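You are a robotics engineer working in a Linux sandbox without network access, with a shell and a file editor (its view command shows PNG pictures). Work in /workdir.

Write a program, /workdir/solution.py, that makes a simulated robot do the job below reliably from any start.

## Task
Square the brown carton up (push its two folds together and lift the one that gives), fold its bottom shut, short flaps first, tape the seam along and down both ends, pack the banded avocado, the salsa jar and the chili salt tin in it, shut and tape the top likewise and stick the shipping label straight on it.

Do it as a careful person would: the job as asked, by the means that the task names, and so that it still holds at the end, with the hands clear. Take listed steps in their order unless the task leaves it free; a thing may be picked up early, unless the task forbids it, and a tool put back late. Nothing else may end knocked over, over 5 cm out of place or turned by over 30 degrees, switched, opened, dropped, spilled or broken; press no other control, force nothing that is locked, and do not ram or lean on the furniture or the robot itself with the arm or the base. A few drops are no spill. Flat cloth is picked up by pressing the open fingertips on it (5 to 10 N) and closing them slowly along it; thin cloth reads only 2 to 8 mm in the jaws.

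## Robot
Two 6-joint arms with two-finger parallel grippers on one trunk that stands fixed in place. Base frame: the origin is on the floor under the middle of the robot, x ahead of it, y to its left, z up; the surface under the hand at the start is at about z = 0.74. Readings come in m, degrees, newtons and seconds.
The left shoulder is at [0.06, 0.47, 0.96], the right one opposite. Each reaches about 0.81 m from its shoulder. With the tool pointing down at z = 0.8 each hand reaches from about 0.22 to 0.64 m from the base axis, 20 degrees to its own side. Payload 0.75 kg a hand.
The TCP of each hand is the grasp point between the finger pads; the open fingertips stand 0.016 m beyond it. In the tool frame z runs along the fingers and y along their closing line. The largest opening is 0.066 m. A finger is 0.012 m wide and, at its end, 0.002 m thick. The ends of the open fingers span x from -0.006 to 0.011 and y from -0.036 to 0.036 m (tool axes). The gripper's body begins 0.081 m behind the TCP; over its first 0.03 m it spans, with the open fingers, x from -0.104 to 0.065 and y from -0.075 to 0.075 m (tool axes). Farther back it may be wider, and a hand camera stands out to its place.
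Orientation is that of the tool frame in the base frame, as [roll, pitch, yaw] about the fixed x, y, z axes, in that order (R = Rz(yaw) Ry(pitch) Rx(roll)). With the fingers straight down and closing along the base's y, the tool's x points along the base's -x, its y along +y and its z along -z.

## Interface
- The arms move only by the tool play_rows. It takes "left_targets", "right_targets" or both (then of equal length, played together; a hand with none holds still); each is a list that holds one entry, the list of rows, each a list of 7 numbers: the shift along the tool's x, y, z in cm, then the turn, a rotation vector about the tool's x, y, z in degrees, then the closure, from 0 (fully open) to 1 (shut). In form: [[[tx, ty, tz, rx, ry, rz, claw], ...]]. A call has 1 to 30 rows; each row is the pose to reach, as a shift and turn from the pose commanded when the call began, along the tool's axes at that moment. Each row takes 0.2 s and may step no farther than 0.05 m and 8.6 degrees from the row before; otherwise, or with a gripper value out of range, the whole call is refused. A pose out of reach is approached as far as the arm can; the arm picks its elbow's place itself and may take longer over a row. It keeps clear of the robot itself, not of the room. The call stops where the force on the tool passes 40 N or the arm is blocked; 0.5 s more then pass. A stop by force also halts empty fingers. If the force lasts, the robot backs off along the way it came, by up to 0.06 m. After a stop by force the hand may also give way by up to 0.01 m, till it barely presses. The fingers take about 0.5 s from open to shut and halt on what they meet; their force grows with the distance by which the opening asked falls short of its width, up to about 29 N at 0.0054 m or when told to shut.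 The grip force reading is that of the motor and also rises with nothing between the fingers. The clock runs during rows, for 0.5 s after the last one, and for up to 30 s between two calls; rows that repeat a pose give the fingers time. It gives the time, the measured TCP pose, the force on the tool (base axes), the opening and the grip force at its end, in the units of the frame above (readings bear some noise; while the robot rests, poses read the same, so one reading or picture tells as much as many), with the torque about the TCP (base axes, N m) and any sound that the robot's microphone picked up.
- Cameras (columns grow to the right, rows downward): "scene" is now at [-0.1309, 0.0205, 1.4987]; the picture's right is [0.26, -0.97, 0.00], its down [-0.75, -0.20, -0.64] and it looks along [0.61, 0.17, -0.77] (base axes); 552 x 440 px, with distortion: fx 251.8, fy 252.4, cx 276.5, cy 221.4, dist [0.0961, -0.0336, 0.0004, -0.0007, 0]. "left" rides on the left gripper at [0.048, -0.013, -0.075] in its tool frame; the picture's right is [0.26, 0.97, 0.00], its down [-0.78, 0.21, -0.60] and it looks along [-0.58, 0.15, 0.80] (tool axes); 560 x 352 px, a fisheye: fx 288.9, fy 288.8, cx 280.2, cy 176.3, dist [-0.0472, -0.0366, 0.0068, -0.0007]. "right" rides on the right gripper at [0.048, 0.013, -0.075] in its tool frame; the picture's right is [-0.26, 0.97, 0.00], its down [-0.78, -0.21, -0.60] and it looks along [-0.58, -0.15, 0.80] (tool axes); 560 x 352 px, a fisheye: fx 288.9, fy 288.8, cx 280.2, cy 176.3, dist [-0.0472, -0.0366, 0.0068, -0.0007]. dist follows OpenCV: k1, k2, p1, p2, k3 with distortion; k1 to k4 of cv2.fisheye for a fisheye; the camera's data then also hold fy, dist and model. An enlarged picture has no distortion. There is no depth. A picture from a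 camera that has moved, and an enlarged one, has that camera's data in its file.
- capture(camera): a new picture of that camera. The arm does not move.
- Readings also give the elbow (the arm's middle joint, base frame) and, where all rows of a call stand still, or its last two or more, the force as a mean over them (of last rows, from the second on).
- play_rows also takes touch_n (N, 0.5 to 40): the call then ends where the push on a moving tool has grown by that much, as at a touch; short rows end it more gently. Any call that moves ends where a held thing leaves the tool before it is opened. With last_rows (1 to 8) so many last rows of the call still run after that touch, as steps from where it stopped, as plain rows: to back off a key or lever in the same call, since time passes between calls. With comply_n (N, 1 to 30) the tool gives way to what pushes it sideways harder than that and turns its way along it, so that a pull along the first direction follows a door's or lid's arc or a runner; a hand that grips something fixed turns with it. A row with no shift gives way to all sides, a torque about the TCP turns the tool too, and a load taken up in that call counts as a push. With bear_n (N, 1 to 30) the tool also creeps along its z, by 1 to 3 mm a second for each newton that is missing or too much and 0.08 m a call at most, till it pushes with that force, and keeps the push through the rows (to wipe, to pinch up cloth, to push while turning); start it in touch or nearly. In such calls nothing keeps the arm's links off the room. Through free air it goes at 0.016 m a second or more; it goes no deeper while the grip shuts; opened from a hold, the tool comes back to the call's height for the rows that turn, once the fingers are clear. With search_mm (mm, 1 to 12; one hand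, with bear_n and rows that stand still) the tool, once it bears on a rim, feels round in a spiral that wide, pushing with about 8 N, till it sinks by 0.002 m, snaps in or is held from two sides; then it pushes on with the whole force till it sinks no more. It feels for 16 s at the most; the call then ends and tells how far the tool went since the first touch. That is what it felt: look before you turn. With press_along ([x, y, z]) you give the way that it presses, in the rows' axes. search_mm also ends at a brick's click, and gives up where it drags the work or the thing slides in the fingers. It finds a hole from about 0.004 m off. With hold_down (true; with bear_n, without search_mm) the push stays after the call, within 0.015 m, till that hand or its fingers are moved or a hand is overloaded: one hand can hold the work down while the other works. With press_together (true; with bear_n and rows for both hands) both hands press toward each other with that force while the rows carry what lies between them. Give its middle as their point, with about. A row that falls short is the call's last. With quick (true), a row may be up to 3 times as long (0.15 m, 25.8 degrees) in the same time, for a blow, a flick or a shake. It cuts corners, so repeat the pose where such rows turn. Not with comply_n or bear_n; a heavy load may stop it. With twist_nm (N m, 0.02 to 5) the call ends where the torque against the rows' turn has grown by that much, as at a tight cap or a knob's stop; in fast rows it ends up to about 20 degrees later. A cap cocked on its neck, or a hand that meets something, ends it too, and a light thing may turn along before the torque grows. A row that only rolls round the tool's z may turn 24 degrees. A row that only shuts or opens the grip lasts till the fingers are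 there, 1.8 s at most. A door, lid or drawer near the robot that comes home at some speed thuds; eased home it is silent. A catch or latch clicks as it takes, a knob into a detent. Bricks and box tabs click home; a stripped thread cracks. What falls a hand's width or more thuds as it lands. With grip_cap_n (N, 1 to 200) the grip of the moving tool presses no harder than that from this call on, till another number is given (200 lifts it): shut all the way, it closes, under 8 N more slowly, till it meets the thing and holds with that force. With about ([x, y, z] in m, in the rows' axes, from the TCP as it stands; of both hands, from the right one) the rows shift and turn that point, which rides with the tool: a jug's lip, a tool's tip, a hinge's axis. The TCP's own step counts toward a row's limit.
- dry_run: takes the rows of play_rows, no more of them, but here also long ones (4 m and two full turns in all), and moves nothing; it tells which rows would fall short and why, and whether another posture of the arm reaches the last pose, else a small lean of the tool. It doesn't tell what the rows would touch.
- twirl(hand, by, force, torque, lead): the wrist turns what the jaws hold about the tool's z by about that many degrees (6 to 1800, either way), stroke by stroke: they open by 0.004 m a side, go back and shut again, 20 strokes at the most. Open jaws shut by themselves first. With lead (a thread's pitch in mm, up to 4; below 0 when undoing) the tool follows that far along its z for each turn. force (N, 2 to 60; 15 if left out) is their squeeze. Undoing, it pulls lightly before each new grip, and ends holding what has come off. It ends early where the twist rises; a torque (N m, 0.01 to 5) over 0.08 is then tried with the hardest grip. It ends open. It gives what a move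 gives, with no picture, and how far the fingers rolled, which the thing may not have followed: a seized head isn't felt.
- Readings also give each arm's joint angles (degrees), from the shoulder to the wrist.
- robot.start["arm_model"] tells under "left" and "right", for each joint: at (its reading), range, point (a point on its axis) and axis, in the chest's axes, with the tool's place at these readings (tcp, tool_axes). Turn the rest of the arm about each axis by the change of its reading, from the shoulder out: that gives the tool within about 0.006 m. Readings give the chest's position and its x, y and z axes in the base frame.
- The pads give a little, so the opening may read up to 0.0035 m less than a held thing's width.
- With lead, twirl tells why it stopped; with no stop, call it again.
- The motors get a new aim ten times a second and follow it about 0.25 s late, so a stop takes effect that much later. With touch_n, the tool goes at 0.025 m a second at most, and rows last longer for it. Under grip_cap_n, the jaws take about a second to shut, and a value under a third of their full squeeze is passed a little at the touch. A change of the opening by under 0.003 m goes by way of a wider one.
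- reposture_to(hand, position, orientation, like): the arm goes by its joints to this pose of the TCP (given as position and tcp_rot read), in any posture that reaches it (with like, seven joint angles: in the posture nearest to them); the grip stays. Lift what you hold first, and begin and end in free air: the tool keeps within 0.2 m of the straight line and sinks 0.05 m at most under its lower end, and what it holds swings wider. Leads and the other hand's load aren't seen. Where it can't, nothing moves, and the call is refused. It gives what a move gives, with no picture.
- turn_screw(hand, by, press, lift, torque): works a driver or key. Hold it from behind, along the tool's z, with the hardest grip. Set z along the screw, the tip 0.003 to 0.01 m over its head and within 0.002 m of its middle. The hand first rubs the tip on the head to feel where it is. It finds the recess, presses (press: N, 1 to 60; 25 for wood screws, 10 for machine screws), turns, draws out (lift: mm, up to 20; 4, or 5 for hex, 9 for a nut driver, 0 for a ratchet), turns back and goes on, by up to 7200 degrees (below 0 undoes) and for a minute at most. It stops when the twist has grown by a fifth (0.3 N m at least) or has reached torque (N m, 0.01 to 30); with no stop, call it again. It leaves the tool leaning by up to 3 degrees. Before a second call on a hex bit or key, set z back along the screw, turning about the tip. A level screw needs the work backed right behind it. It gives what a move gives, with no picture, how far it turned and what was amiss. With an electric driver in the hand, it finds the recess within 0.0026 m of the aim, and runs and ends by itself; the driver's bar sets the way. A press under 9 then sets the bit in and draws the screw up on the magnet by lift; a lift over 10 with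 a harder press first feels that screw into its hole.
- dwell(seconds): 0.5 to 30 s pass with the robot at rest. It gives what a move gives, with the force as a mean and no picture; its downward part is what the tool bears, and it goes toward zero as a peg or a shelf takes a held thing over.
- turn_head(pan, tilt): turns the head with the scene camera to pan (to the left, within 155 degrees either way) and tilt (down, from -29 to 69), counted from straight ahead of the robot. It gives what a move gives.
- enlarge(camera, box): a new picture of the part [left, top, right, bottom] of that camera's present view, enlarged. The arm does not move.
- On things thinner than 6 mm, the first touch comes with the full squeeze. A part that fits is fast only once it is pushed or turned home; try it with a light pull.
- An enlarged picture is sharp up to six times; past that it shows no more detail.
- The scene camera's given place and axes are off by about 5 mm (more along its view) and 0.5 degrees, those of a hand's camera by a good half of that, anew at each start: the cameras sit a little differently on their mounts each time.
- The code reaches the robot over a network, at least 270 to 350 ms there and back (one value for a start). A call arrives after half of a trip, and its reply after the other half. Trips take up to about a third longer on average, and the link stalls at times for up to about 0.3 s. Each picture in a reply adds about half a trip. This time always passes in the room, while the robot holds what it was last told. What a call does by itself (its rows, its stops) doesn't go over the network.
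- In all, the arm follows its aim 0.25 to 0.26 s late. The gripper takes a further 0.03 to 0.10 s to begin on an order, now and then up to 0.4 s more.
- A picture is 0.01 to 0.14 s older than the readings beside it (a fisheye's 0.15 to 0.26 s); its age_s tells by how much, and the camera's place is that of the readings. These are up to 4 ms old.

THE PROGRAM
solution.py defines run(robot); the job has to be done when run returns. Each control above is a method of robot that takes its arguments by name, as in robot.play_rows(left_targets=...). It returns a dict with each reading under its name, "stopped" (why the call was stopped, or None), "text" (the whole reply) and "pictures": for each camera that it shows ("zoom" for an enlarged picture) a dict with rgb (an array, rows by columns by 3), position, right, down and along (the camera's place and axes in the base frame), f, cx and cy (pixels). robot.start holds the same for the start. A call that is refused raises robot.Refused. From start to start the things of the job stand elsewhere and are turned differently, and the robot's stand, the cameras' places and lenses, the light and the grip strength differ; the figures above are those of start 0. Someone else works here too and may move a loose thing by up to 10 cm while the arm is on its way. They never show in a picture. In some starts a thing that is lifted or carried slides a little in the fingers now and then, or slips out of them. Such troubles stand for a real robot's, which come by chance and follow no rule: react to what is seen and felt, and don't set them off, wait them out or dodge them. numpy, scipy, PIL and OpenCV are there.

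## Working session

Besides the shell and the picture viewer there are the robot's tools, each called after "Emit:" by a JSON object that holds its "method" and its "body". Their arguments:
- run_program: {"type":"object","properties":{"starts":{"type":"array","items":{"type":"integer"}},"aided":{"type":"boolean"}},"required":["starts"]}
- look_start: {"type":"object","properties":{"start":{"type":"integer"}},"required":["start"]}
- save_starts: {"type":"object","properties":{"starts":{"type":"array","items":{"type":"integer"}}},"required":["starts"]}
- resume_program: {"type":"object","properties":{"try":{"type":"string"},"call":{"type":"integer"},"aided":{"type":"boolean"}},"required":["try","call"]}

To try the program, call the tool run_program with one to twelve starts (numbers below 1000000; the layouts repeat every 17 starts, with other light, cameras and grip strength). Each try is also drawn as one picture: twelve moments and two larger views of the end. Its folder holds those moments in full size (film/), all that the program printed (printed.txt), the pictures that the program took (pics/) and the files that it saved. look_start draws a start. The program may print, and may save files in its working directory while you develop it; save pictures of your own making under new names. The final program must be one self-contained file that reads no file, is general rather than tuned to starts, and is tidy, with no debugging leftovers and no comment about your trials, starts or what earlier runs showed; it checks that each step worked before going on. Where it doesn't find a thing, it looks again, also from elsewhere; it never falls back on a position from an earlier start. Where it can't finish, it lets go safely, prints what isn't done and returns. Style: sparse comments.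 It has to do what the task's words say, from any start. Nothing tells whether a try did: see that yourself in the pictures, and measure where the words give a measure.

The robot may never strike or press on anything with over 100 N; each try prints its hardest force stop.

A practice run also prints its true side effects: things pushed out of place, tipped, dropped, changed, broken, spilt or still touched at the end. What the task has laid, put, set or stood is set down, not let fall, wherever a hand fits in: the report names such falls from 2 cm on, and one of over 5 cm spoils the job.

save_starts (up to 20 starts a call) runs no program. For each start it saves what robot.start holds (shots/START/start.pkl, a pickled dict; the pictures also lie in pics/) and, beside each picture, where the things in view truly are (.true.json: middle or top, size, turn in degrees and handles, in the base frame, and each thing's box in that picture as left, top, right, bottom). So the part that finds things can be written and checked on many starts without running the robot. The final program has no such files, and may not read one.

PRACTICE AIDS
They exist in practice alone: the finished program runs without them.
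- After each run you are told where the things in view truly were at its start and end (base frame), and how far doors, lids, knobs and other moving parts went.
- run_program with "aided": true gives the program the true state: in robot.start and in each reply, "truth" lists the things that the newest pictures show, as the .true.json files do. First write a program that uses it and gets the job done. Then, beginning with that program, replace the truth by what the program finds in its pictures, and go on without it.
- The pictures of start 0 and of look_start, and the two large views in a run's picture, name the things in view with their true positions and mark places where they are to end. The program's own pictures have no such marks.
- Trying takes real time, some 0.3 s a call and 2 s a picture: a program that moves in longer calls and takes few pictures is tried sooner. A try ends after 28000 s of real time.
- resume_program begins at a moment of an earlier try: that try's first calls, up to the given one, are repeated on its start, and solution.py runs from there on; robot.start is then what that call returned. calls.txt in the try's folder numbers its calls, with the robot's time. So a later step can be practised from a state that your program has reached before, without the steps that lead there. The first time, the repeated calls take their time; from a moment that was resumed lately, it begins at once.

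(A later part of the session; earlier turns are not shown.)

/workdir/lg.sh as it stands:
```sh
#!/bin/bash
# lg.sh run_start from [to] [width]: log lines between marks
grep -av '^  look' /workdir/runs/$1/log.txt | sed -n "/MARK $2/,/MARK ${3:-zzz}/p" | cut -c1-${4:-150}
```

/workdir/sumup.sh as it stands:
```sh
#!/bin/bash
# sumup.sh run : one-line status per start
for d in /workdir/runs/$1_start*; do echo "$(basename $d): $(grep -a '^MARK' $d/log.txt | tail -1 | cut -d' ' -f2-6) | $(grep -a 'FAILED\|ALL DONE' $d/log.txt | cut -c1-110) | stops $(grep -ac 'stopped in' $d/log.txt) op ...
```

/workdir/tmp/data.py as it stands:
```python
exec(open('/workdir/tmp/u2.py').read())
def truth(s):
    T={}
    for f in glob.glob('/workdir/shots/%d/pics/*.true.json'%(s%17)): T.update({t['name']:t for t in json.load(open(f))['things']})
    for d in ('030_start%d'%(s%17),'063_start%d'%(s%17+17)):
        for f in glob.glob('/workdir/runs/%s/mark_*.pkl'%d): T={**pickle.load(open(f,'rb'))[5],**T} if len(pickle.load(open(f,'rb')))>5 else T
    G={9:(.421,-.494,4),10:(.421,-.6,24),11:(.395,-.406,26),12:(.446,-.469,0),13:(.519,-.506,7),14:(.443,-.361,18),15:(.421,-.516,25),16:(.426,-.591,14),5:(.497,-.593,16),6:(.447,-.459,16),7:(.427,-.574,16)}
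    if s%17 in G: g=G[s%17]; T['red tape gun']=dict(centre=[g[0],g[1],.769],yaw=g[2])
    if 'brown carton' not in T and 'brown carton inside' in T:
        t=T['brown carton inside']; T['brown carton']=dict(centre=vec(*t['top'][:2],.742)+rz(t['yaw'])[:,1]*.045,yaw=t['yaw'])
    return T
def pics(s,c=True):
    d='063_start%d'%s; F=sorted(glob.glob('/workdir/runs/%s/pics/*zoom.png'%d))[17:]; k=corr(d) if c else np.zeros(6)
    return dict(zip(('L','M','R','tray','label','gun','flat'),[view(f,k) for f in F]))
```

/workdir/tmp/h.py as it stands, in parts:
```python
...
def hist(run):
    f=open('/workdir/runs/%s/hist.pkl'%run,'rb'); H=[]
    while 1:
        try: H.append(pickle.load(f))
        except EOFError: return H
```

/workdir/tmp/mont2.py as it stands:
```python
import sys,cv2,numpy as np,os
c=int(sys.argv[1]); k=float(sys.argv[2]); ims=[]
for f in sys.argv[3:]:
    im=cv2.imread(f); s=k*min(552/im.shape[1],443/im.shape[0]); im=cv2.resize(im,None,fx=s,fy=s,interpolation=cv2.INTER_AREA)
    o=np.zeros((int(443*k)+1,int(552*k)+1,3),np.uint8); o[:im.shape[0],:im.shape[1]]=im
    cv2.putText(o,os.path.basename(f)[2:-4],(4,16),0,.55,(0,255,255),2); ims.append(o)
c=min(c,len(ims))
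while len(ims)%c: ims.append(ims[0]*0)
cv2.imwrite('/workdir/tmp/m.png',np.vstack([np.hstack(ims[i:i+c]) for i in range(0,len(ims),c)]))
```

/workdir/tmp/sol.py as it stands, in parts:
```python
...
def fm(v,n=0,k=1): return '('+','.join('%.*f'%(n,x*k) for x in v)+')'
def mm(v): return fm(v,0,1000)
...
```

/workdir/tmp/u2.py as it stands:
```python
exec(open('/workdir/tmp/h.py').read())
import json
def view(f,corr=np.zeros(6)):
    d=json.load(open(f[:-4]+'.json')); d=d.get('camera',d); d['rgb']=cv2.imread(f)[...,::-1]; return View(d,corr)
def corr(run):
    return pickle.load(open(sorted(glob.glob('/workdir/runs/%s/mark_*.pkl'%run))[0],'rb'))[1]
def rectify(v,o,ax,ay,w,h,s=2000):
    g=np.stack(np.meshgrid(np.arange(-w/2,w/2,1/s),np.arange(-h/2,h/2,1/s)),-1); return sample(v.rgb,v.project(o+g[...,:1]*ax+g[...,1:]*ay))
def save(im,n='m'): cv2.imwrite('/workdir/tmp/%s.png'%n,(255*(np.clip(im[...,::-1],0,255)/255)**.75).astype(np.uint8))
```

Emit:
{"method": "run_program", "body": {"starts": [2,4,7,8], "aided": true}}

```text
start 2: the program ran to its end; ended at 1370 s after 594 calls; force stops 0; side effects: none; picture: runs/079_start2/film.png
truly, at the start (base frame, m): brown carton middle [0.379, -0.045, 0.742], turned -72.0 degrees; banded avocado middle [0.366, 0.208, 0.772], turned -95.0 degrees; brown carton inside top [0.337, -0.059, 0.813], turned -72.0 degrees; salsa jar middle [0.441, 0.253, 0.778], turned -95.0 degrees; chili salt tin middle [0.433, 0.164, 0.761], turned -95.0 degrees; shipping label middle [0.558, 0.145, 0.815], turned -108.0 degrees; brown carton left wall middle [0.37, -0.016, 0.748], turned to 2.0 degrees (shut 90.0, open 0.0); brown carton left bottom flap middle [0.291, -0.042, 0.748], turned to 0.0 degrees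 (shut 90.0, open 0.0); brown carton front bottom flap middle [0.297, -0.071, 0.742], turned to 0.0 degrees (shut 90.0, open 0.0); brown carton left top flap middle [0.449, 0.009, 0.748], turned to 0.0 degrees (shut 90.0, open 0.0); brown carton back wall middle [0.422, -0.178, 0.751], turned to 178.0 degrees (shut 90.0, open 0.0); brown carton front top flap middle [0.461, -0.019, 0.742], turned to 0.0 degrees (shut 90.0, open 0.0); brown carton back bottom flap middle [0.339, -0.205, 0.751], turned to 0.0 degrees (shut 90.0, open 0.0); brown carton back top flap middle [0.504, -0.152, 0.751], turned to 0.0 degrees (shut 90.0, open 0.0); goods tray middle [0.403, 0.212, 0.746], turned -95.0 degrees; label feeder middle [0.583, 0.137, 0.777], turned -108.0 degrees
truly, at the end (base frame, m): brown carton middle [0.417, -0.088, 0.792], turned -34.0 degrees; banded avocado middle [0.379, -0.12, 0.77], turned -92.0 degrees; brown carton inside top [0.376, -0.147, 0.748], turned -34.0 degrees; salsa jar middle [0.375, -0.186, 0.779], turned 107.0 degrees; chili salt tin middle [0.426, -0.146, 0.763], turned -67.0 degrees; shipping label middle [0.397, -0.137, 0.845], turned -125.0 degrees; red tape gun middle [0.479, -0.416, 0.769], turned 13.0 degrees; brown carton back top flap middle [0.358, -0.178, 0.843], turned to 89.9 degrees (shut 90.0, open 0.0); brown carton back wall middle [0.338, -0.208, 0.792], turned to 91.0 degrees (shut 90.0, open 0.0); brown carton right top flap middle [0.432, -0.186, 0.839], turned to 90.0 degrees (shut 90.0, open 0.0); brown carton right wall middle [0.461, -0.206, 0.792], turned to 89.0 degrees (shut 90.0, open 0.0); brown carton left top flap middle [0.323, -0.11, 0.839], turned to 90.0 degrees (shut 90.0, open 0.0); brown carton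 front top flap middle [0.397, -0.117, 0.843], turned to 90.3 degrees (shut 90.0, open 0.0); goods tray middle [0.403, 0.212, 0.746], turned -95.0 degrees; brown carton back bottom flap middle [0.358, -0.178, 0.742], turned to 90.0 degrees (shut 90.0, open 0.0)
truly, parts that move: brown carton left wall turns from 90 (shut) to 0 (open) degrees: 2 at the start, 2 to 131.4 on the way, 89 at the end; brown carton left bottom flap turns from 90 (shut) to 0 (open) degrees: 0 at the start, 0 to 123.4 on the way, 89.7 at the end; brown carton front bottom flap turns from 90 (shut) to 0 (open) degrees: 0 at the start, -6.5 to 90.3 on the way, 90 at the end; brown carton left top flap turns from 90 (shut) to 0 (open) degrees: 0 at the start, 0 to 122.4 on the way, 90 at the end; brown carton back wall turns from 90 (shut) to 0 (open) degrees: 178 at the start, 48.6 to 178 on the way, 91 at the end; brown carton front top flap turns from 90 (shut) to 0 (open) degrees: 0 at the start, -14.3 to 90.3 on the way, 90.3 at the end; brown carton back bottom flap turns from 90 (shut) to 0 (open) degrees: 0 at the start, -14.5 to 90.3 on the way, 90 at the end; brown carton back top flap turns from 90 (shut) to 0 (open) degrees: 0 at the start, -1.7 to 90.3 on the way, 89.9 at the end

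start 4: the program ran to its end; ended at 1335 s after 583 calls; force stops 0; side effects: none; picture: runs/079_start4/film.png
truly, at the start (base frame, m): brown carton middle [0.421, -0.201, 0.742], turned -65.0 degrees; banded avocado middle [0.355, 0.155, 0.772], turned -94.0 degrees; brown carton inside top [0.38, -0.22, 0.813], turned -65.0 degrees; salsa jar middle [0.429, 0.202, 0.778], turned -94.0 degrees; chili salt tin middle [0.423, 0.112, 0.761], turned -94.0 degrees; shipping label middle [0.551, 0.036, 0.815], turned -82.0 degrees; goods tray middle [0.392, 0.16, 0.746], turned -94.0 degrees; brown carton left bottom flap middle [0.333, -0.209, 0.748], turned to 0.0 degrees (shut 90.0, open 0.0); brown carton front bottom flap middle [0.343, -0.238, 0.742], turned to 0.0 degrees (shut 90.0, open 0.0); brown carton left wall middle [0.408, -0.174, 0.748], turned to 2.0 degrees (shut 90.0, open 0.0); brown carton back bottom flap middle [0.401, -0.365, 0.751], turned to 0.0 degrees (shut 90.0, open 0.0); label feeder middle [0.576, 0.039, 0.777], turned -82.0 degrees; brown carton back wall middle [0.48, -0.328, 0.751], turned to 178.0 degrees (shut 90.0, open 0.0); brown carton left top flap middle [0.483, -0.14, 0.748], turned to 0.0 degrees (shut 90.0, open 0.0); brown carton front top flap middle [0.499, -0.165, 0.742], turned to 0.0 degrees (shut 90.0, open 0.0); brown carton back top flap middle [0.558, -0.292, 0.751], turned to 0.0 degrees (shut 90.0, open 0.0)
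truly, at the end (base frame, m): brown carton middle [0.397, -0.092, 0.792], turned -31.0 degrees; banded avocado middle [0.361, -0.123, 0.77], turned -91.0 degrees; brown carton inside top [0.36, -0.154, 0.748], turned -31.0 degrees; salsa jar middle [0.361, -0.188, 0.779], turned -149.0 degrees; chili salt tin middle [0.408, -0.147, 0.763], turned -122.0 degrees; shipping label middle [0.383, -0.143, 0.845], turned -122.0 degrees; red tape gun middle [0.444, -0.554, 0.769], turned 8.0 degrees; brown carton back top flap middle [0.343, -0.185, 0.843], turned to 89.9 degrees (shut 90.0, open 0.0); brown carton back wall middle [0.324, -0.216, 0.792], turned to 90.7 degrees (shut 90.0, open 0.0); brown carton right top flap middle [0.417, -0.189, 0.839], turned to 90.0 degrees (shut 90.0, open 0.0); linen caddy middle [0.537, 0.52, 0.764], turned -90.0 degrees; brown carton right wall middle [0.448, -0.207, 0.792], turned to 89.3 degrees (shut 90.0, open 0.0); caddy knob middle [0.395, 0.737, 0.761], turned -90.0 degrees; brown carton left top flap middle [0.304, -0.12, 0.839], turned to 90.0 degrees (shut 90.0, open 0.0); brown carton front top flap middle [0.379, -0.123, 0.843], turned to 90.3 degrees (shut 90.0, open 0.0); brown carton back bottom flap middle [0.343, -0.185, 0.742], turned to 90.0 degrees (shut 90.0, open 0.0)
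truly, parts that move: brown carton left bottom flap turns from 90 (shut) to 0 (open) degrees: 0 at the start, 0 to 121 on the way, 89.7 at the end; brown carton front bottom flap turns from 90 (shut) to 0 (open) degrees: 0 at the start, 0 to 90.3 on the way, 90 at the end; brown carton left wall turns from 90 (shut) to 0 (open) degrees: 2 at the start, 2 to 133.2 on the way, 89.3 at the end; brown carton back bottom flap turns from 90 (shut) to 0 (open) degrees: 0 at the start, -10.8 to 90.3 on the way, 90 at the end; brown carton back wall turns from 90 (shut) to 0 (open) degrees: 178 at the start, 46.8 to 178 on the way, 90.7 at the end; brown carton left top flap turns from 90 (shut) to 0 (open) degrees: 0 at the start, 0 to 118.8 on the way, 90 at the end; brown carton front top flap turns from 90 (shut) to 0 (open) degrees: 0 at the start, -14.8 to 90.4 on the way, 90.3 at the end; brown carton back top flap turns from 90 (shut) to 0 (open) degrees: 0 at the start, -1.4 to 90.3 on the way, 89.9 at the end

start 7: the program ran to its end; ended at 1463 s after 622 calls; force stops 0; side effects: none; picture: runs/079_start7/film.png
truly, at the start (base frame, m): banded avocado middle [0.385, 0.098, 0.772], turned 105.0 degrees; brown carton inside top [0.443, -0.178, 0.813], turned -89.0 degrees; salsa jar middle [0.331, 0.03, 0.778], turned 105.0 degrees; chili salt tin middle [0.308, 0.117, 0.761], turned 105.0 degrees; shipping label middle [0.552, 0.011, 0.815], turned -75.0 degrees; goods tray middle [0.352, 0.082, 0.746], turned 105.0 degrees; label feeder middle [0.577, 0.018, 0.777], turned -75.0 degrees; brown carton left bottom flap middle [0.405, -0.148, 0.748], turned to 0.0 degrees (shut 90.0, open 0.0); brown carton front bottom flap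 middle [0.401, -0.178, 0.742], turned to 0.0 degrees (shut 90.0, open 0.0); brown carton left wall middle [0.487, -0.147, 0.748], turned to 2.0 degrees (shut 90.0, open 0.0); brown carton back bottom flap middle [0.403, -0.318, 0.751], turned to 0.0 degrees (shut 90.0, open 0.0); brown carton back wall middle [0.489, -0.317, 0.751], turned to 178.0 degrees (shut 90.0, open 0.0); brown carton left top flap middle [0.57, -0.146, 0.748], turned to 0.0 degrees (shut 90.0, open 0.0); brown carton front top flap middle [0.574, -0.176, 0.742], turned to 0.0 degrees (shut 90.0, open 0.0); brown carton back top flap middle [0.575, -0.316, 0.751], turned to 0.0 degrees (shut 90.0, open 0.0)
truly, at the end (base frame, m): brown carton middle [0.42, -0.116, 0.792], turned -34.0 degrees; banded avocado middle [0.368, -0.132, 0.774], turned 86.0 degrees; brown carton inside top [0.38, -0.176, 0.748], turned -34.0 degrees; salsa jar middle [0.373, -0.213, 0.778], turned 26.0 degrees; chili salt tin middle [0.425, -0.171, 0.763], turned 117.0 degrees; shipping label middle [0.552, 0.011, 0.815], turned -75.0 degrees; brown carton back top flap middle [0.361, -0.206, 0.843], turned to 90.2 degrees (shut 90.0, open 0.0); red tape gun middle [0.435, -0.574, 0.769], turned 16.0 degrees; brown carton back wall middle [0.341, -0.236, 0.792], turned to 90.5 degrees (shut 90.0, open 0.0); brown carton right top flap middle [0.435, -0.213, 0.839], turned to 90.0 degrees (shut 90.0, open 0.0); linen caddy middle [0.537, 0.52, 0.764], turned -90.0 degrees; brown carton right wall middle [0.465, -0.233, 0.792], turned to 89.5 degrees (shut 90.0, open 0.0); brown carton left top flap middle [0.325, -0.139, 0.839], turned to 90.0 degrees (shut 90.0, open 0.0); brown carton front top flap middle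 [0.4, -0.146, 0.843], turned to 90.3 degrees (shut 90.0, open 0.0); caddy knob middle [0.395, 0.737, 0.761], turned -90.0 degrees; brown carton back bottom flap middle [0.361, -0.206, 0.742], turned to 90.0 degrees (shut 90.0, open 0.0)
truly, parts that move: brown carton left bottom flap turns from 90 (shut) to 0 (open) degrees: 0 at the start, 0 to 122.6 on the way, 89.7 at the end; brown carton front bottom flap turns from 90 (shut) to 0 (open) degrees: 0 at the start, -1.5 to 90.3 on the way, 90 at the end; brown carton left wall turns from 90 (shut) to 0 (open) degrees: 2 at the start, 2 to 133.7 on the way, 89.5 at the end; brown carton back bottom flap turns from 90 (shut) to 0 (open) degrees: 0 at the start, -10.5 to 90.3 on the way, 90 at the end; brown carton back wall turns from 90 (shut) to 0 (open) degrees: 178 at the start, 46.3 to 178 on the way, 90.5 at the end; brown carton left top flap turns from 90 (shut) to 0 (open) degrees: 0 at the start, 0 to 116.7 on the way, 90 at the end; brown carton front top flap turns from 90 (shut) to 0 (open) degrees: 0 at the start, -15 to 90.3 on the way, 90.3 at the end; brown carton back top flap turns from 90 (shut) to 0 (open) degrees: 0 at the start, -1.8 to 90.3 on the way, 90.2 at the end

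start 8: the program ran to its end; ended at 1459 s after 633 calls; force stops 0; side effects: none; picture: runs/079_start8/film.png
truly, at the start (base frame, m): brown carton middle [0.441, -0.145, 0.742], turned -91.0 degrees; banded avocado middle [0.367, 0.048, 0.772], turned -15.0 degrees; brown carton inside top [0.397, -0.145, 0.813], turned -91.0 degrees; salsa jar middle [0.335, 0.129, 0.778], turned -15.0 degrees; chili salt tin middle [0.422, 0.105, 0.761], turned -15.0 degrees; shipping label middle [0.56, 0.082, 0.815], turned -93.0 degrees; goods tray middle [0.37, 0.084, 0.746], turned -15.0 degrees; brown carton back bottom flap middle [0.354, -0.284, 0.751], turned to 0.0 degrees (shut 90.0, open 0.0); label feeder middle [0.586, 0.08, 0.777], turned -93.0 degrees; brown carton back wall middle [0.44, -0.285, 0.751], turned to 178.0 degrees (shut 90.0, open 0.0); brown carton front bottom flap middle [0.355, -0.144, 0.742], turned to 0.0 degrees (shut 90.0, open 0.0); brown carton left bottom flap middle [0.359, -0.114, 0.748], turned to 0.0 degrees (shut 90.0, open 0.0); brown carton left wall middle [0.442, -0.115, 0.748], turned to 2.0 degrees (shut 90.0, open 0.0); brown carton back top flap middle [0.526, -0.286, 0.751], turned to 0.0 degrees (shut 90.0, open 0.0); brown carton front top flap middle [0.528, -0.146, 0.742], turned to 0.0 degrees (shut 90.0, open 0.0); brown carton left top flap middle [0.524, -0.116, 0.748], turned to 0.0 degrees (shut 90.0, open 0.0)
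truly, at the end (base frame, m): brown carton middle [0.407, -0.102, 0.792], turned -35.0 degrees; banded avocado middle [0.369, -0.126, 0.771], turned 80.0 degrees; brown carton inside top [0.366, -0.161, 0.748], turned -35.0 degrees; salsa jar middle [0.365, -0.195, 0.779], turned -128.0 degrees; chili salt tin middle [0.415, -0.159, 0.763], turned -86.0 degrees; shipping label middle [0.383, -0.149, 0.846], turned -131.0 degrees; brown carton back top flap middle [0.347, -0.192, 0.843], turned to 89.8 degrees (shut 90.0, open 0.0); red tape gun middle [0.478, -0.491, 0.769], turned 7.0 degrees; brown carton back wall middle [0.326, -0.221, 0.792], turned to 90.7 degrees (shut 90.0, open 0.0); brown carton right top flap middle [0.421, -0.199, 0.839], turned to 90.0 degrees (shut 90.0, open 0.0); brown carton right wall middle [0.45, -0.22, 0.792], turned to 89.3 degrees (shut 90.0, open 0.0); linen caddy middle [0.537, 0.57, 0.764], turned -90.0 degrees; brown carton left top flap middle [0.312, -0.124, 0.839], turned to 90.0 degrees (shut 90.0, open 0.0); brown carton front top flap middle [0.387, -0.131, 0.843], turned to 90.3 degrees (shut 90.0, open 0.0); brown carton back bottom flap middle [0.347, -0.192, 0.742], turned to 90.0 degrees (shut 90.0, open 0.0)
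truly, parts that move: brown carton back bottom flap turns from 90 (shut) to 0 (open) degrees: 0 at the start, -16.4 to 90.3 on the way, 90 at the end; brown carton back wall turns from 90 (shut) to 0 (open) degrees: 178 at the start, 48.7 to 178 on the way, 90.7 at the end; brown carton front bottom flap turns from 90 (shut) to 0 (open) degrees: 0 at the start, -1.8 to 90.3 on the way, 90 at the end; brown carton left bottom flap turns from 90 (shut) to 0 (open) degrees: 0 at the start, 0 to 114.6 on the way, 89.7 at the end; brown carton left wall turns from 90 (shut) to 0 (open) degrees: 2 at the start, 2 to 131.3 on the way, 89.3 at the end; brown carton back top flap turns from 90 (shut) to 0 (open) degrees: 0 at the start, -1.3 to 90.3 on the way, 89.8 at the end; brown carton front top flap turns from 90 (shut) to 0 (open) degrees: 0 at the start, -15.9 to 90.4 on the way, 90.3 at the end; brown carton left top flap turns from 90 (shut) to 0 (open) degrees: 0 at the start, 0 to 120.9 on the way, 90 at the end
```

```bash
cd /workdir && ./sumup.sh 079
```

```text
079_start2: stick_label call 594 t 1360 | ALL DONE | stops 0 open T short 4 long 4 slide 0 tape TT shows TT
079_start4: stick_label call 583 t 1327 | ALL DONE | stops 0 open T short 4 long 4 slide 1 tape TT shows TT
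079_start7: fold_top call 449 t 1030 | FAILED tape_top Failed('the tape did not take')  | stops 0 open T short 4 long 4 slide 1 tape TTTT shows TFFF
079_start8: stick_label call 633 t 1450 | ALL DONE | stops 0 open T short 4 long 4 slide 1 tape TT shows TT
```

```bash
cd /workdir; cp -r src tmp/src_bak_079; ./lg.sh 079_start7 fold_top zzz 135 | grep -v "heard: rip" | head -42; ls runs/079_start7/*.png runs/079_start7/pics | wc -l; python3 tmp/mont2.py 2 0.8 runs/079_start2/s_8.png runs/079_start8/s_8.png runs/079_start4/s_7.png $(ls runs/079_start7/pics/*zoom.png | tail -2 | head -1)
```

```text
MARK fold_top call 449 t 1030 17:53:33
  pinch 21.7 r(407,-597,755)e(3,1,-0)F(-4,2,3)  w=89 kb=90 kt=47
  gunfit 0.88 b52 (-61,-18,-8) goal (368,-363,885) est (367,-362,885) true (365,-367,885) dR (-2,-1,0) grip (-61,-19,-8) F (7,2,0) g22.
  sight_gun True
  hold_flaps_shut l(324,-137,847)e(-5,0,-3)F(-3,2,23) r(391,-391,1070)e(-1,0,-2)F(4,1,-2)  lt=90 w=89 ft=90 kt=90 lb=90 fb=90 kb=90
   t goal (140,0,-50) est (135,-3,-51) true (137,-9,-50) dR (-2,-1,0) grip (-60,-19,-10) F (-12,-2,-6) g21.7  lt=90 w=89 ft=90 kt=90 lb
   t goal (115,-0,-36) est (93,3,-38) true (115,3,-48) dR (-0,0,7) grip (-62,-18,-9) F (19,-1,-5) g23.5  lt=90 w=89 ft=90 kt=90 lb=90 f
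   t goal (85,-0,26) est (85,-1,22) true (88,0,18) dR (3,0,1) grip (-63,-20,-9) F (16,3,-1) g21.7  lt=90 w=89 ft=90 kt=90 lb=90 fb=90 k
   t goal (-10,-0,12) est (-12,0,11) true (-14,-5,10) dR (-3,-1,-1) grip (-63,-19,-9) F (7,3,7) g22.0  lt=90 w=89 ft=90 kt=90 lb=90 fb=
   t goal (-74,-0,12) est (-75,-6,4) true (-59,-8,10) dR (1,-1,5) grip (-63,-17,-8) F (0,-9,-1) g22.5  ft=90 lt=90 w=89 fb=90 kt=90 lb=
   t goal (-119,0,-12) est (-118,-1,-17) true (-116,-5,-19) dR (-1,-1,-0) grip (-64,-18,-8) F (-1,0,-0) g21.7  ft=90 lt=90 kt=90 fb=90 
   #482 heard: snap, rip, snap, rip
   t goal (-116,0,-50) est (-106,-2,-53) true (-116,-6,-72) dR (-1,-1,-6) grip (-64,-19,-8) F (-6,5,0) g23.2  ft=90 lt=90 kt=90 fb=90 w
   t goal (-116,0,-54) est (-104,1,-50) true (-120,-2,-62) dR (-1,-1,-6) grip (-64,-19,-8) F (-5,12,-3) g23.2  ft=90 lt=90 kt=90 fb=90 
   #484 heard: snap
   t goal (-151,-0,40) est (-153,2,37) true (-171,-1,29) dR (-1,-1,-6) grip (-64,-20,-7) F (0,2,-9) g23.0  ft=90 lt=90 kt=90 fb=90 w=89
  run_tape True
  release r(394,-599,751)e(2,0,1)F(0,0,-5)  w=89 kb=90 kt=90
  carton (370,-167,843) y-33.5 s-7.4 (86,53,86,32) 0.37  |  kt=90 w=89 rt=90 lt=90 ft=90 kb=90
  carton (379,-172,843) y-33.1 s-0.8 (90,90,90,90) 0.48  |  kt=90 w=89 rt=90 lt=90 ft=90 kb=90
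  carton (372,-167,843) y-33.9 s-6.7 (86,54,86,32) 0.37  |  kt=90 w=89 rt=90 lt=90 ft=90 kb=90
  carton (379,-172,843) y-33.1 s-0.8 (90,90,90,90) 0.46  |  kt=90 w=89 rt=90 lt=90 ft=90 kb=90
  carton (374,-169,843) y-33.5 s-4.7 (86,54,86,32) 0.37  |  kt=90 w=89 rt=90 lt=90 ft=90 kb=90
  carton (379,-172,843) y-33.0 s-1.2 (90,90,90,90) 0.48  |  kt=90 w=89 rt=90 lt=90 ft=90 kb=90
  carton (373,-168,843) y-33.5 s-6.1 (86,54,86,32) 0.37  |  kt=90 w=89 rt=90 lt=90 ft=90 kb=90
  carton (379,-171,843) y-33.1 s-1.1 (90,90,90,90) 0.44  |  kt=90 w=89 rt=90 lt=90 ft=90 kb=90
  carton (371,-166,843) y-33.6 s-1.2 (86,55,86,32) 0.34  |  kt=90 w=89 rt=90 lt=90 ft=90 kb=90
  carton (379,-172,843) y-33.1 s-1.2 (90,90,90,90) 0.48  |  kt=90 w=89 rt=90 lt=90 ft=90 kb=90
  carton (374,-168,843) y-33.5 s-5.5 (86,54,86,32) 0.36  |  kt=90 w=89 rt=90 lt=90 ft=90 kb=90
  carton (380,-172,843) y-33.2 s-1.5 (90,90,90,90) 0.44  |  kt=90 w=89 rt=90 lt=90 ft=90 kb=90
  carton (378,-171,843) y-33.6 s-2.7 (86,55,86,32) 0.37  |  kt=90 w=89 rt=90 lt=90 ft=90 kb=90
  carton (379,-172,843) y-33.0 s-0.9 (90,90,90,90) 0.48  |  kt=90 w=89 rt=90 lt=90 ft=90 kb=90
  tape_shows False
  pinch 21.7 r(406,-597,756)e(2,0,1)F(-3,0,4)  w=89 kb=90 kt=90
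  gunfit 0.82 b56 (-56,-18,-0) goal (391,-359,891) est (388,-359,888) true (389,-363,887) dR (-0,0,1) grip (-56,-19,-1) F (-4,-1,-5) g2
  sight_gun True
  hold_flaps_shut l(327,-132,847)e(-2,6,-2)F(-2,5,21) r(395,-392,1070)e(-0,0,-2)F(-2,0,-4)  lt=90 w=89 ft=90 kt=90 lb=90 rt=90 fb=90 kb
   t goal (140,0,-50) est (140,-0,-50) true (141,-2,-51) dR (0,0,0) grip (-56,-19,-2) F (-14,-1,-7) g21.7  lt=90 w=89 ft=90 kt=90 lb=90
   t goal (115,-0,-36) est (96,3,-38) true (116,5,-48) dR (1,1,6) grip (-57,-18,-2) F (22,-1,-6) g23.0  lt=90 w=89 ft=90 kt=90 lb=90 rt
   t goal (85,0,26) est (85,-1,22) true (86,5,19) dR (3,1,-0) grip (-58,-19,-1) F (15,3,-1) g21.7  lt=90 w=89 ft=90 kt=90 lb=90 rt=90 f
   t goal (-10,0,12) est (-11,-2,11) true (-16,-3,10) dR (-3,0,-2) grip (-58,-19,-1) F (8,4,7) g22.0  lt=90 w=89 ft=90 kt=90 lb=90 rt=9
   t goal (-74,0,12) est (-78,-5,3) true (-60,-5,10) dR (2,-0,6) grip (-57,-17,-1) F (-0,-8,-3) g22.7  ft=90 lt=90 w=89 fb=90 kt=90 rt=
267
```

View /workdir/tmp/m.png

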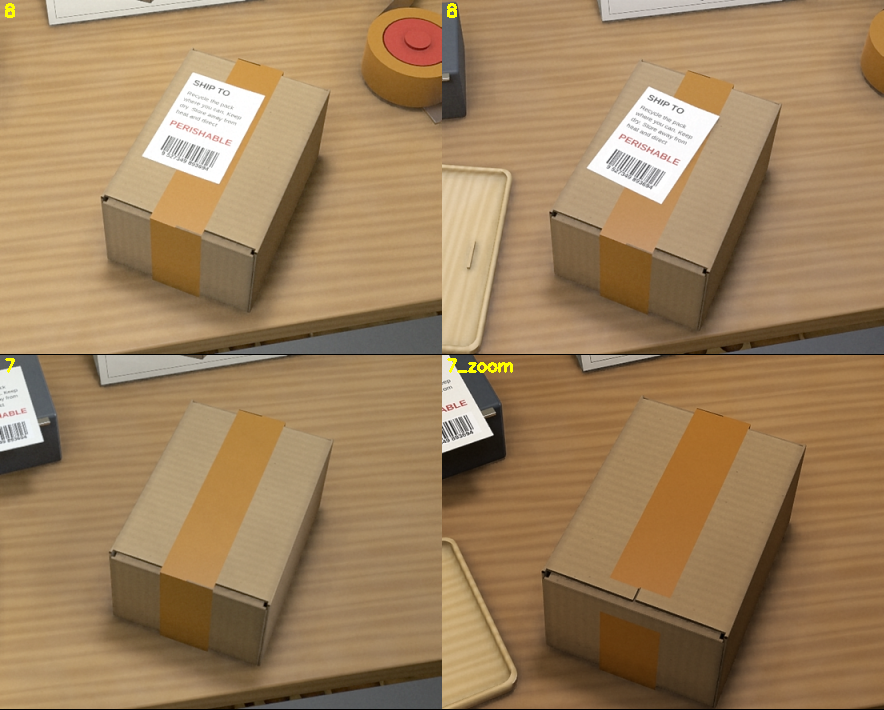

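```bash
cd /workdir && for s in 079_start2 079_start4 079_start8 079_start7; do echo $s; grep -a -B1 "t goal (-74\|t goal (-119\|t goal (-116" runs/$s/log.txt | grep -av "^--" | sed 's/grip.*//; s/#[0-9]* heard: //; s/t goal//' | tr -s ' ' | head -22 | grep -v "^ (-10," | awk '{printf "%s%s", $0, (/rip|snap/?" ":"\n")}' | head -8; done
```

```text
079_start2
 rip, rip  (-74,0,12) est (-75,-3,4) true (-59,-1,10) dR (0,-0,5) 
 rip  (-119,0,-12) est (-119,-1,-17) true (-115,4,-15) dR (-1,0,1) 
 rip, rip  (-74,0,12) est (-74,-3,4) true (-60,-1,10) dR (-0,-0,4) 
 rip, snap  (-116,-0,-54) est (-107,0,-52) true (-120,3,-61) dR (-2,0,-5) 
079_start4
 rip, rip  (-74,-0,12) est (-73,-4,6) true (-57,4,9) dR (0,0,4) 
 rip  (-119,-0,-12) est (-122,0,-16) true (-113,11,-12) dR (-1,1,1) 
 rip, rip  (-74,0,12) est (-74,-5,5) true (-54,3,10) dR (0,0,5) 
 rip, snap  (-116,-0,-54) est (-109,0,-52) true (-117,9,-60) dR (-1,0,-5) 
079_start8
 rip, rip  (-74,0,12) est (-71,-2,8) true (-58,-0,10) dR (0,-1,4) 
 rip  (-116,-0,-58) est (-111,-1,-61) true (-116,-1,-75) dR (-0,-1,-4) 
 (-116,0,-62) est (-113,3,-59) true (-127,4,-70) dR (0,-1,-5) 
 rip, rip  (-74,-0,12) est (-70,-2,8) true (-58,-2,10) dR (1,-2,4) 
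079_start7
 rip, rip, rip  (-74,0,12) est (-74,-5,4) true (-60,-7,10) dR (2,-1,5) 
 rip, rip  (-74,-0,12) est (-75,-6,4) true (-59,-8,10) dR (1,-1,5) 
 rip  (-119,0,-12) est (-118,-1,-17) true (-116,-5,-19) dR (-1,-1,-0) 
 snap, rip, snap, rip  (-116,0,-50) est (-106,-2,-53) true (-116,-6,-72) dR (-1,-1,-6) 
 (-116,0,-54) est (-104,1,-50) true (-120,-2,-62) dR (-1,-1,-6) 
 rip, rip  (-74,0,12) est (-78,-5,3) true (-60,-5,10) dR (2,-0,6) 
 rip  (-74,0,12) est (-75,-5,4) true (-58,-8,9) dR (1,-1,5) 
 rip  (-119,-0,-12) est (-117,-3,-16) true (-115,-7,-18) dR (-1,-1,-0) 
```

```bash
cd /workdir && sed -n '/MARK tape_top/,$p' runs/079_start8/log.txt | cut -c1-150 | grep -av "^  carton"; cat > tmp/h4.py <<'E'
exec(open('/workdir/tmp/data.py').read())
for run in('079_start8','079_start2'):
    H=hist(run); n0=[h[4] for h in H][-45]; last=None
    for name,args,r,A,n in H[-42:]:
        T={t['name']:t for t in r.get('truth',[])}; t=T.get('shipping label')
        if t:
            s='%s y%.0f t%.0f'%(mm(t['centre']),t['yaw'],t['tilt'])
            if s!=last: print(n,'L' if 'left_targets' in args else 'R',s,'| L',mm(r['left_position']),fm(r['left_tcp_rot']))
            last=s
E
python3 tmp/h4.py
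```

```text
MARK tape_top call 576 t 1333 18:00:34
  look label (562,84,815) y-2 0.68 err(2,2) y+0
  pinch 6.5 l(520,82,816)e(0,-3,1)F(-4,3,5) C(420,-113,792) y-35 t90 ft=90 fb=90 lt=90 w=89 lb=90 kt=90 kb=90
  look label NO
  take_label [(array([ 0.3718, -0.1343,  0.9418]), array([[-0.5764, -0.371 ,  0.7281],
       [-0.8171,  0.2617, -0.5136],
       [-0.    , -0.891 , -0.454 ]]), None, None), (array([ 0.3718, -0.1343,  0.9238]), array([[-0.5764, -0.371 ,  0.7281],
       [-0.8171,  0.2617, -0.5136],
       [-0.    , -0.891 , -0.454 ]]), None, None), (array([ 0.3695, -0.1326,  0.908 ]), array([[-0.5764, -0.371 ,  0.7281],
       [-0.8171,  0.2617, -0.5136],
       [-0.    , -0.891 , -0.454 ]]), None, None), (array([ 0.3614, -0.1269,  0.8932]), array([[-0.5764, -0.371 ,  0.7281],
       [-0.8171,  0.2617, -0.5136],
       [-0.    , -0.891 , -0.454 ]]), None, None), (array([ 0.3554, -0.1227,  0.875 ]), array([[-0.5764, -0.371 ,  0.7281],
       [-0.8171,  0.2617, -0.5136],
       [-0.    , -0.891 , -0.454 ]]), None, None), (array([ 0.3536, -0.1214,  0.8588]), array([[-0.5764, -0.371 ,  0.7281],
       [-0.8171,  0.2617, -0.5136],
       [-0.    , -0.891 , -0.454 ]]), None, None)]
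  feel True r(393,-153,851)e(-1,1,0)F(2,2,10) C(420,-113,792) y-36 t90 ft=90 lt=90 kt=90 w=89 lb=90 fb=90 kb=90
MARK stick_label call 633 t 1450 18:03:30
ALL DONE
564 R (560,82,815) y-93 t0 | L (299,474,1077) (178,11,-180)
594 L (560,82,816) y-93 t0 | L (500,77,825) (-113,0,-94)
596 L (453,81,869) y-100 t39 | L (400,84,908) (-113,-0,-94)
598 L (406,-167,882) y-132 t42 | L (364,-138,919) (-116,1,-125)
599 L (406,-170,885) y-133 t40 | L (364,-140,921) (-116,1,-126)
600 L (405,-170,885) y-133 t40 | L (364,-140,921) (-116,1,-126)
601 L (406,-168,887) y-132 t41 | L (365,-138,923) (-116,1,-125)
602 L (397,-161,855) y-132 t4 | L (346,-127,866) (-115,0,-126)
603 R (397,-161,854) y-132 t3 | L (346,-127,865) (-115,1,-126)
605 R (397,-161,854) y-132 t2 | L (346,-127,865) (-115,1,-126)
611 R (397,-161,854) y-132 t1 | L (346,-127,865) (-115,2,-126)
613 R (397,-161,853) y-132 t1 | L (346,-126,865) (-115,2,-126)
614 L (396,-160,851) y-132 t0 | L (345,-126,863) (-116,1,-125)
615 L (396,-159,846) y-132 t0 | L (317,-106,864) (-115,1,-126)
622 R (383,-149,846) y-131 t0 | L (301,475,1075) (178,10,-179)
525 R (558,145,815) y-108 t0 | L (286,474,1078) (180,9,-179)
556 L (559,144,819) y-107 t0 | L (510,167,823) (-115,-0,-108)
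557 L (560,144,820) y-107 t0 | L (510,167,823) (-115,-0,-108)
558 L (455,177,872) y-108 t38 | L (413,198,903) (-116,-0,-108)
560 L (413,-146,884) y-125 t45 | L (382,-116,920) (-118,-1,-126)
561 L (416,-152,892) y-125 t38 | L (382,-120,924) (-117,-1,-126)
562 L (412,-151,887) y-126 t42 | L (380,-120,921) (-118,-0,-127)
563 L (406,-145,853) y-126 t2 | L (365,-107,860) (-117,-0,-126)
574 R (406,-145,853) y-126 t0 | L (365,-107,860) (-117,-0,-126)
575 L (405,-144,849) y-126 t0 | L (363,-106,855) (-118,-0,-126)
576 L (404,-144,845) y-126 t0 | L (335,-84,855) (-118,0,-126)
580 R (404,-143,845) y-126 t0 | L (452,426,1264) (-93,11,-104)
583 R (397,-137,845) y-125 t0 | L (290,473,1074) (180,8,-180)
```

```bash
cd /workdir && cat src/75_goods.py; ./lg.sh 079_start8 tape_bottom pack_goods 130 | grep -av "^  carton" | head -40
```

```text
# ---------------------------------------------------------------- the goods

# rest: height of the thing's place over its floor; down: from there to the fingertips; slot: along, across, azimuth, tilt.
Grasp = namedtuple('Grasp', 'rest down width force mass slot')
GRASPS = {'tin': Grasp(0.032, 0.009, 0.048, 15, 0.06, (0.033, 0.029, 65, 25)),
          'avocado': Grasp(0.027, 0.002, 0.054, 9, 0.13, (-0.033, 0.029, 115, 25)),
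          'jar': Grasp(0.066, 0.01, 0.044, 18, 0.15, (0.022, -0.032, -65, 15))}


def standing_ways(scene, name, place, yaw, tilt):
    """Ways down to a good at place on which the hand stays clear of the rest, each with its clearance in mm."""
    tip, blocks = place - Z * GRASPS[name].down, scene.obstacles(name) + [TABLE_TOP]
    for azimuth in (yaw, yaw + 180) if name == 'avocado' else range(0, 360, 20):
        R = tool(azimuth, tilt)
        way = [at_tip(tip + Z * up, R)[:2] for up in (0.07, 0.035, 0)]
        room = 1000 * clearance(np.vstack([hand_points(*pose) for pose in way]), blocks)
        if room > 3:
            yield room, way


def best_carry(scene, hand, name, tilt, targets, height):
    """The best way down to the good, up to height and on to one of the targets' ways, as (rating, pick, put)."""
    good, best = scene.things[name], (0, None, None)
    targets = [(room, put) for room, put in targets if ease(hand, put) > 4]
    for room, pick in standing_ways(scene, name, good.place, good.yaw, tilt) if targets else ():
        for space, put in targets if ease(hand, pick) > 4 else ():
            over = [within_reach(hand, vec(*p[:2], height), R) for p, R in (pick[0], put[0])]
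            rating = min(room, space, ease(hand, pick[::-1] + over + put), 15) \
                - norm(rotvec(pick[0][1].T @ put[0][1])) / 100
            best = max(best, (rating, pick + over[:1], over[1:] + put), key=lambda option: option[0])
    return best


def packing_way(carton, name):
    """The hand enters in the middle between the short flaps and goes sideways only once it is past their edges."""
    grasp = GRASPS[name]
    along, across, azimuth, tilt = grasp.slot
    middle = FLAP * (sin(carton.flaps['near']) - sin(carton.flaps['far'])) / 2
    entry = carton.at(middle + 0.1 * sin(tilt) * cos(azimuth), across)
    slot = carton.at(along, across) * vec(1, 1, 0) + Z * (TABLE + max(0.008 + grasp.rest - grasp.down, 0.036))
    R = tool(carton.yaw + azimuth, tilt)
    return [at_tip(tip, R)[:2] for tip in (entry + Z * 0.03, entry - Z * 0.016, slot)]


def plan_packing(scene, name):
    height = scene.carton.centre[2] + FLAP + 0.035 + GRASPS[name].rest
    return best_carry(scene, 'right', name, GRASPS[name].slot[3], [(15, packing_way(scene.carton, name))], height)


def plan_relay(scene, name):
    """The left hand's way with the good to a free spot from which the right hand can pack it."""
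    good, tray, blocks = scene.things[name], scene.things['tray'].blocks()[0], scene.obstacles(name, 'tray')
    front = (tray.centre - np.abs(tray.axes) @ tray.half)[0] + 0.035
    spots = lattice((1000 * front, 480), (-80, 160), (1000 * TRAY_FLOOR,) * 2)[::2]
    for spot in sorted(spots, key=lambda spot: norm(spot[:2] - vec(0.33, 0.03))):
        if rim_distance(tray, spot) < good.radius * 0.7 + 0.012 or clearance(spot, blocks) < good.radius + 0.012:
            continue
        place = vec(*spot[:2], scene.floor(spot) + GRASPS[name].rest)
        for yaw in (90, 70, 110, 50, 30) if name == 'avocado' else (0,):
            trial = copy.copy(scene)
            trial.things = {**scene.things, name: copy.copy(good)}
            trial.things[name].place, trial.things[name].yaw = place, yaw
            for tilt in (25, 40, 52) if plan_packing(trial, name)[0] > 7 else ():
                plan = best_carry(scene, 'left', name, tilt, standing_ways(scene, name, place + Z * 0.001, yaw, tilt),
                                  TABLE + 0.1 + GRASPS[name].rest)
                if plan[0] > 5:
                    return plan, trial.things[name]
    raise Failed(f'there is no way to bring the {name} to the carton')


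def rim_distance(tray, spot):
    return abs((np.abs((spot - tray.centre) @ tray.axes) - tray.half)[:2].max() + 0.005)


def pick_up(scene, hand, name, pick, put):
    """Tells whether the good has arrived over the place for it."""
    rig, grasp = scene.rig, GRASPS[name]
    rig.enter(hand, [(*pick[-1], JAWS)] + pick[:-1] + pick[-1:] + put)
    if scene.moved(name):
        return False
    rig.move(**{hand: pick[1]})
    rig.settle(hand)
    rig.move(**{hand: pick[2]}, step=0.007)
    rig.move(**{hand: (None, None, 0)}, rows=3, grip_cap_n=grasp.force)
    rig.move(**{hand: ()}, rows=5)
    rig.arms[hand].load = (grasp.mass, TIP)
    if rig.holds(hand, grasp.width) and rig.move(**{hand: pick[1]}, step=0.008) \
            and rig.move(**{hand: pick[-1:] + put[:1]}, step=0.02, swing=5) and rig.holds(hand, grasp.width):
        return True
    if rig.holds(hand, grasp.width):
        rig.move(**{hand: pick[-1:] + pick[:-1]}, step=0.012)
    let_go(rig, hand, JAWS, [(rig.goal(hand)[0] + Z * 0.06,)])
    return False


def lower(rig, hand, put):
    """Tells whether the hand got all the way down."""
    rig.move(**{hand: put[:2]}, step=0.012)
    rig.settle(hand)
    return rig.move(**{hand: put[2:]}, step=0.006) and rig.lag(hand)[2] > -0.008


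def let_go(rig, hand, gap, way):
    rig.release(hand, gap)
    rig.move(**{hand: way}, step=0.012, grip_cap_n=200)
    rig.rise(hand)


def relay(scene, name):
    (_, pick, put), laid = plan_relay(scene, name)
    if pick_up(scene, 'left', name, pick, put):
        lower(scene.rig, 'left', put)
        let_go(scene.rig, 'left', JAWS, put[-2:0:-1])
        scene.things[name] = laid
    scene.rig.park('left')


def lower_into_carton(scene, name, top):
    rig = scene.rig
    for attempt in range(3):
        put = packing_way(scene.measure(), name)
        put.insert(0, (vec(*put[0][0][:2], top), put[0][1]))
        if lower(rig, 'right', put) or attempt == 2:
            break
        rig.move(right=put[-2::-1], step=0.012)
    let_go(rig, 'right', min(JAWS, GRASPS[name].width + 0.012), put[-2::-1])


def pack(scene, name):
    for _ in range(6):
        scene.find(name)
        rating, pick, put = plan_packing(scene, name)
        if rating < 4:
            relay(scene, name)
        elif pick_up(scene, 'right', name, pick, put):
            lower_into_carton(scene, name, put[0][0][2])
            scene.things[name].place = None
            return
        else:
            scene.rig.park('right')
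    raise Failed(f'the {name} could not be packed')


def pack_goods(scene):
    for name in GOODS:
        pack(scene, name)
    scene.rig.park('right')
MARK tape_bottom call 290 t 644 17:43:37
  pinch 2.3 r(411,-270,768)e(5,-5,-0)F(3,-1,-0) C(336,-223,861) y-34 t90 kb=90 w=89 rb=90 lb=90 fb=90
  release r(300,-256,892)e(-1,2,7)F(-6,-1,19) C(404,-168,887) y-94 t179 w=89 rb=90 fb=90 kt=2 kb=90 lb=90
  release r(433,-214,875)e(-0,0,4)F(-0,0,1) C(434,-216,792) y-32 t90 ft=-2 rt=7 fb=90 w=89 lb=90 kb=90
MARK turn_over call 321 t 734 17:45:46
  pick_up True
  lower True
  release l(287,-14,761)e(-1,2,-3)F(-2,1,2) C(434,-216,792) y-32 t90 w=89 lb=90 fb=90 ft=-2 kb=90
  pick_up True
  lower True
  release r(441,-269,777)e(1,1,1)F(-0,-1,2) C(434,-216,792) y-32 t90 fb=90 rb=90 w=89 kb=90 ft=-2 rt=7 lb=90
   in tin ('(36,29,763)', 'y-82 t0')
  pick_up True
  lower True
  release l(315,-28,763)e(-2,4,-3)F(-1,2,2) C(434,-216,792) y-32 t90 ft=-2 w=89 lb=90 fb=90 kb=90
  pick_up True
  lower True
  release r(383,-236,774)e(-2,-1,-2)F(-0,-0,4) C(435,-214,792) y-34 t90 fb=90 lb=90 w=89 kb=90 rb=90 ft=-3
   in avocado ('(-21,33,772)', 'y82 t28')
  pick_up True
  lower True
  release l(317,66,800)e(-0,1,-2)F(-1,1,2) C(435,-214,792) y-34 t90 ft=-3 w=89 fb=90 lb=90 kb=90
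  pick_up True
  lower True
  release r(397,-312,803)e(-1,1,-1)F(2,2,1) C(435,-214,792) y-34 t90 w=89 kb=90 rb=90 rt=7 fb=90 lb=90 ft=-3
   in jar ('(16,-29,779)', 'y-127 t7')
MARK pack_goods call 448 t 996 17:52:24
```

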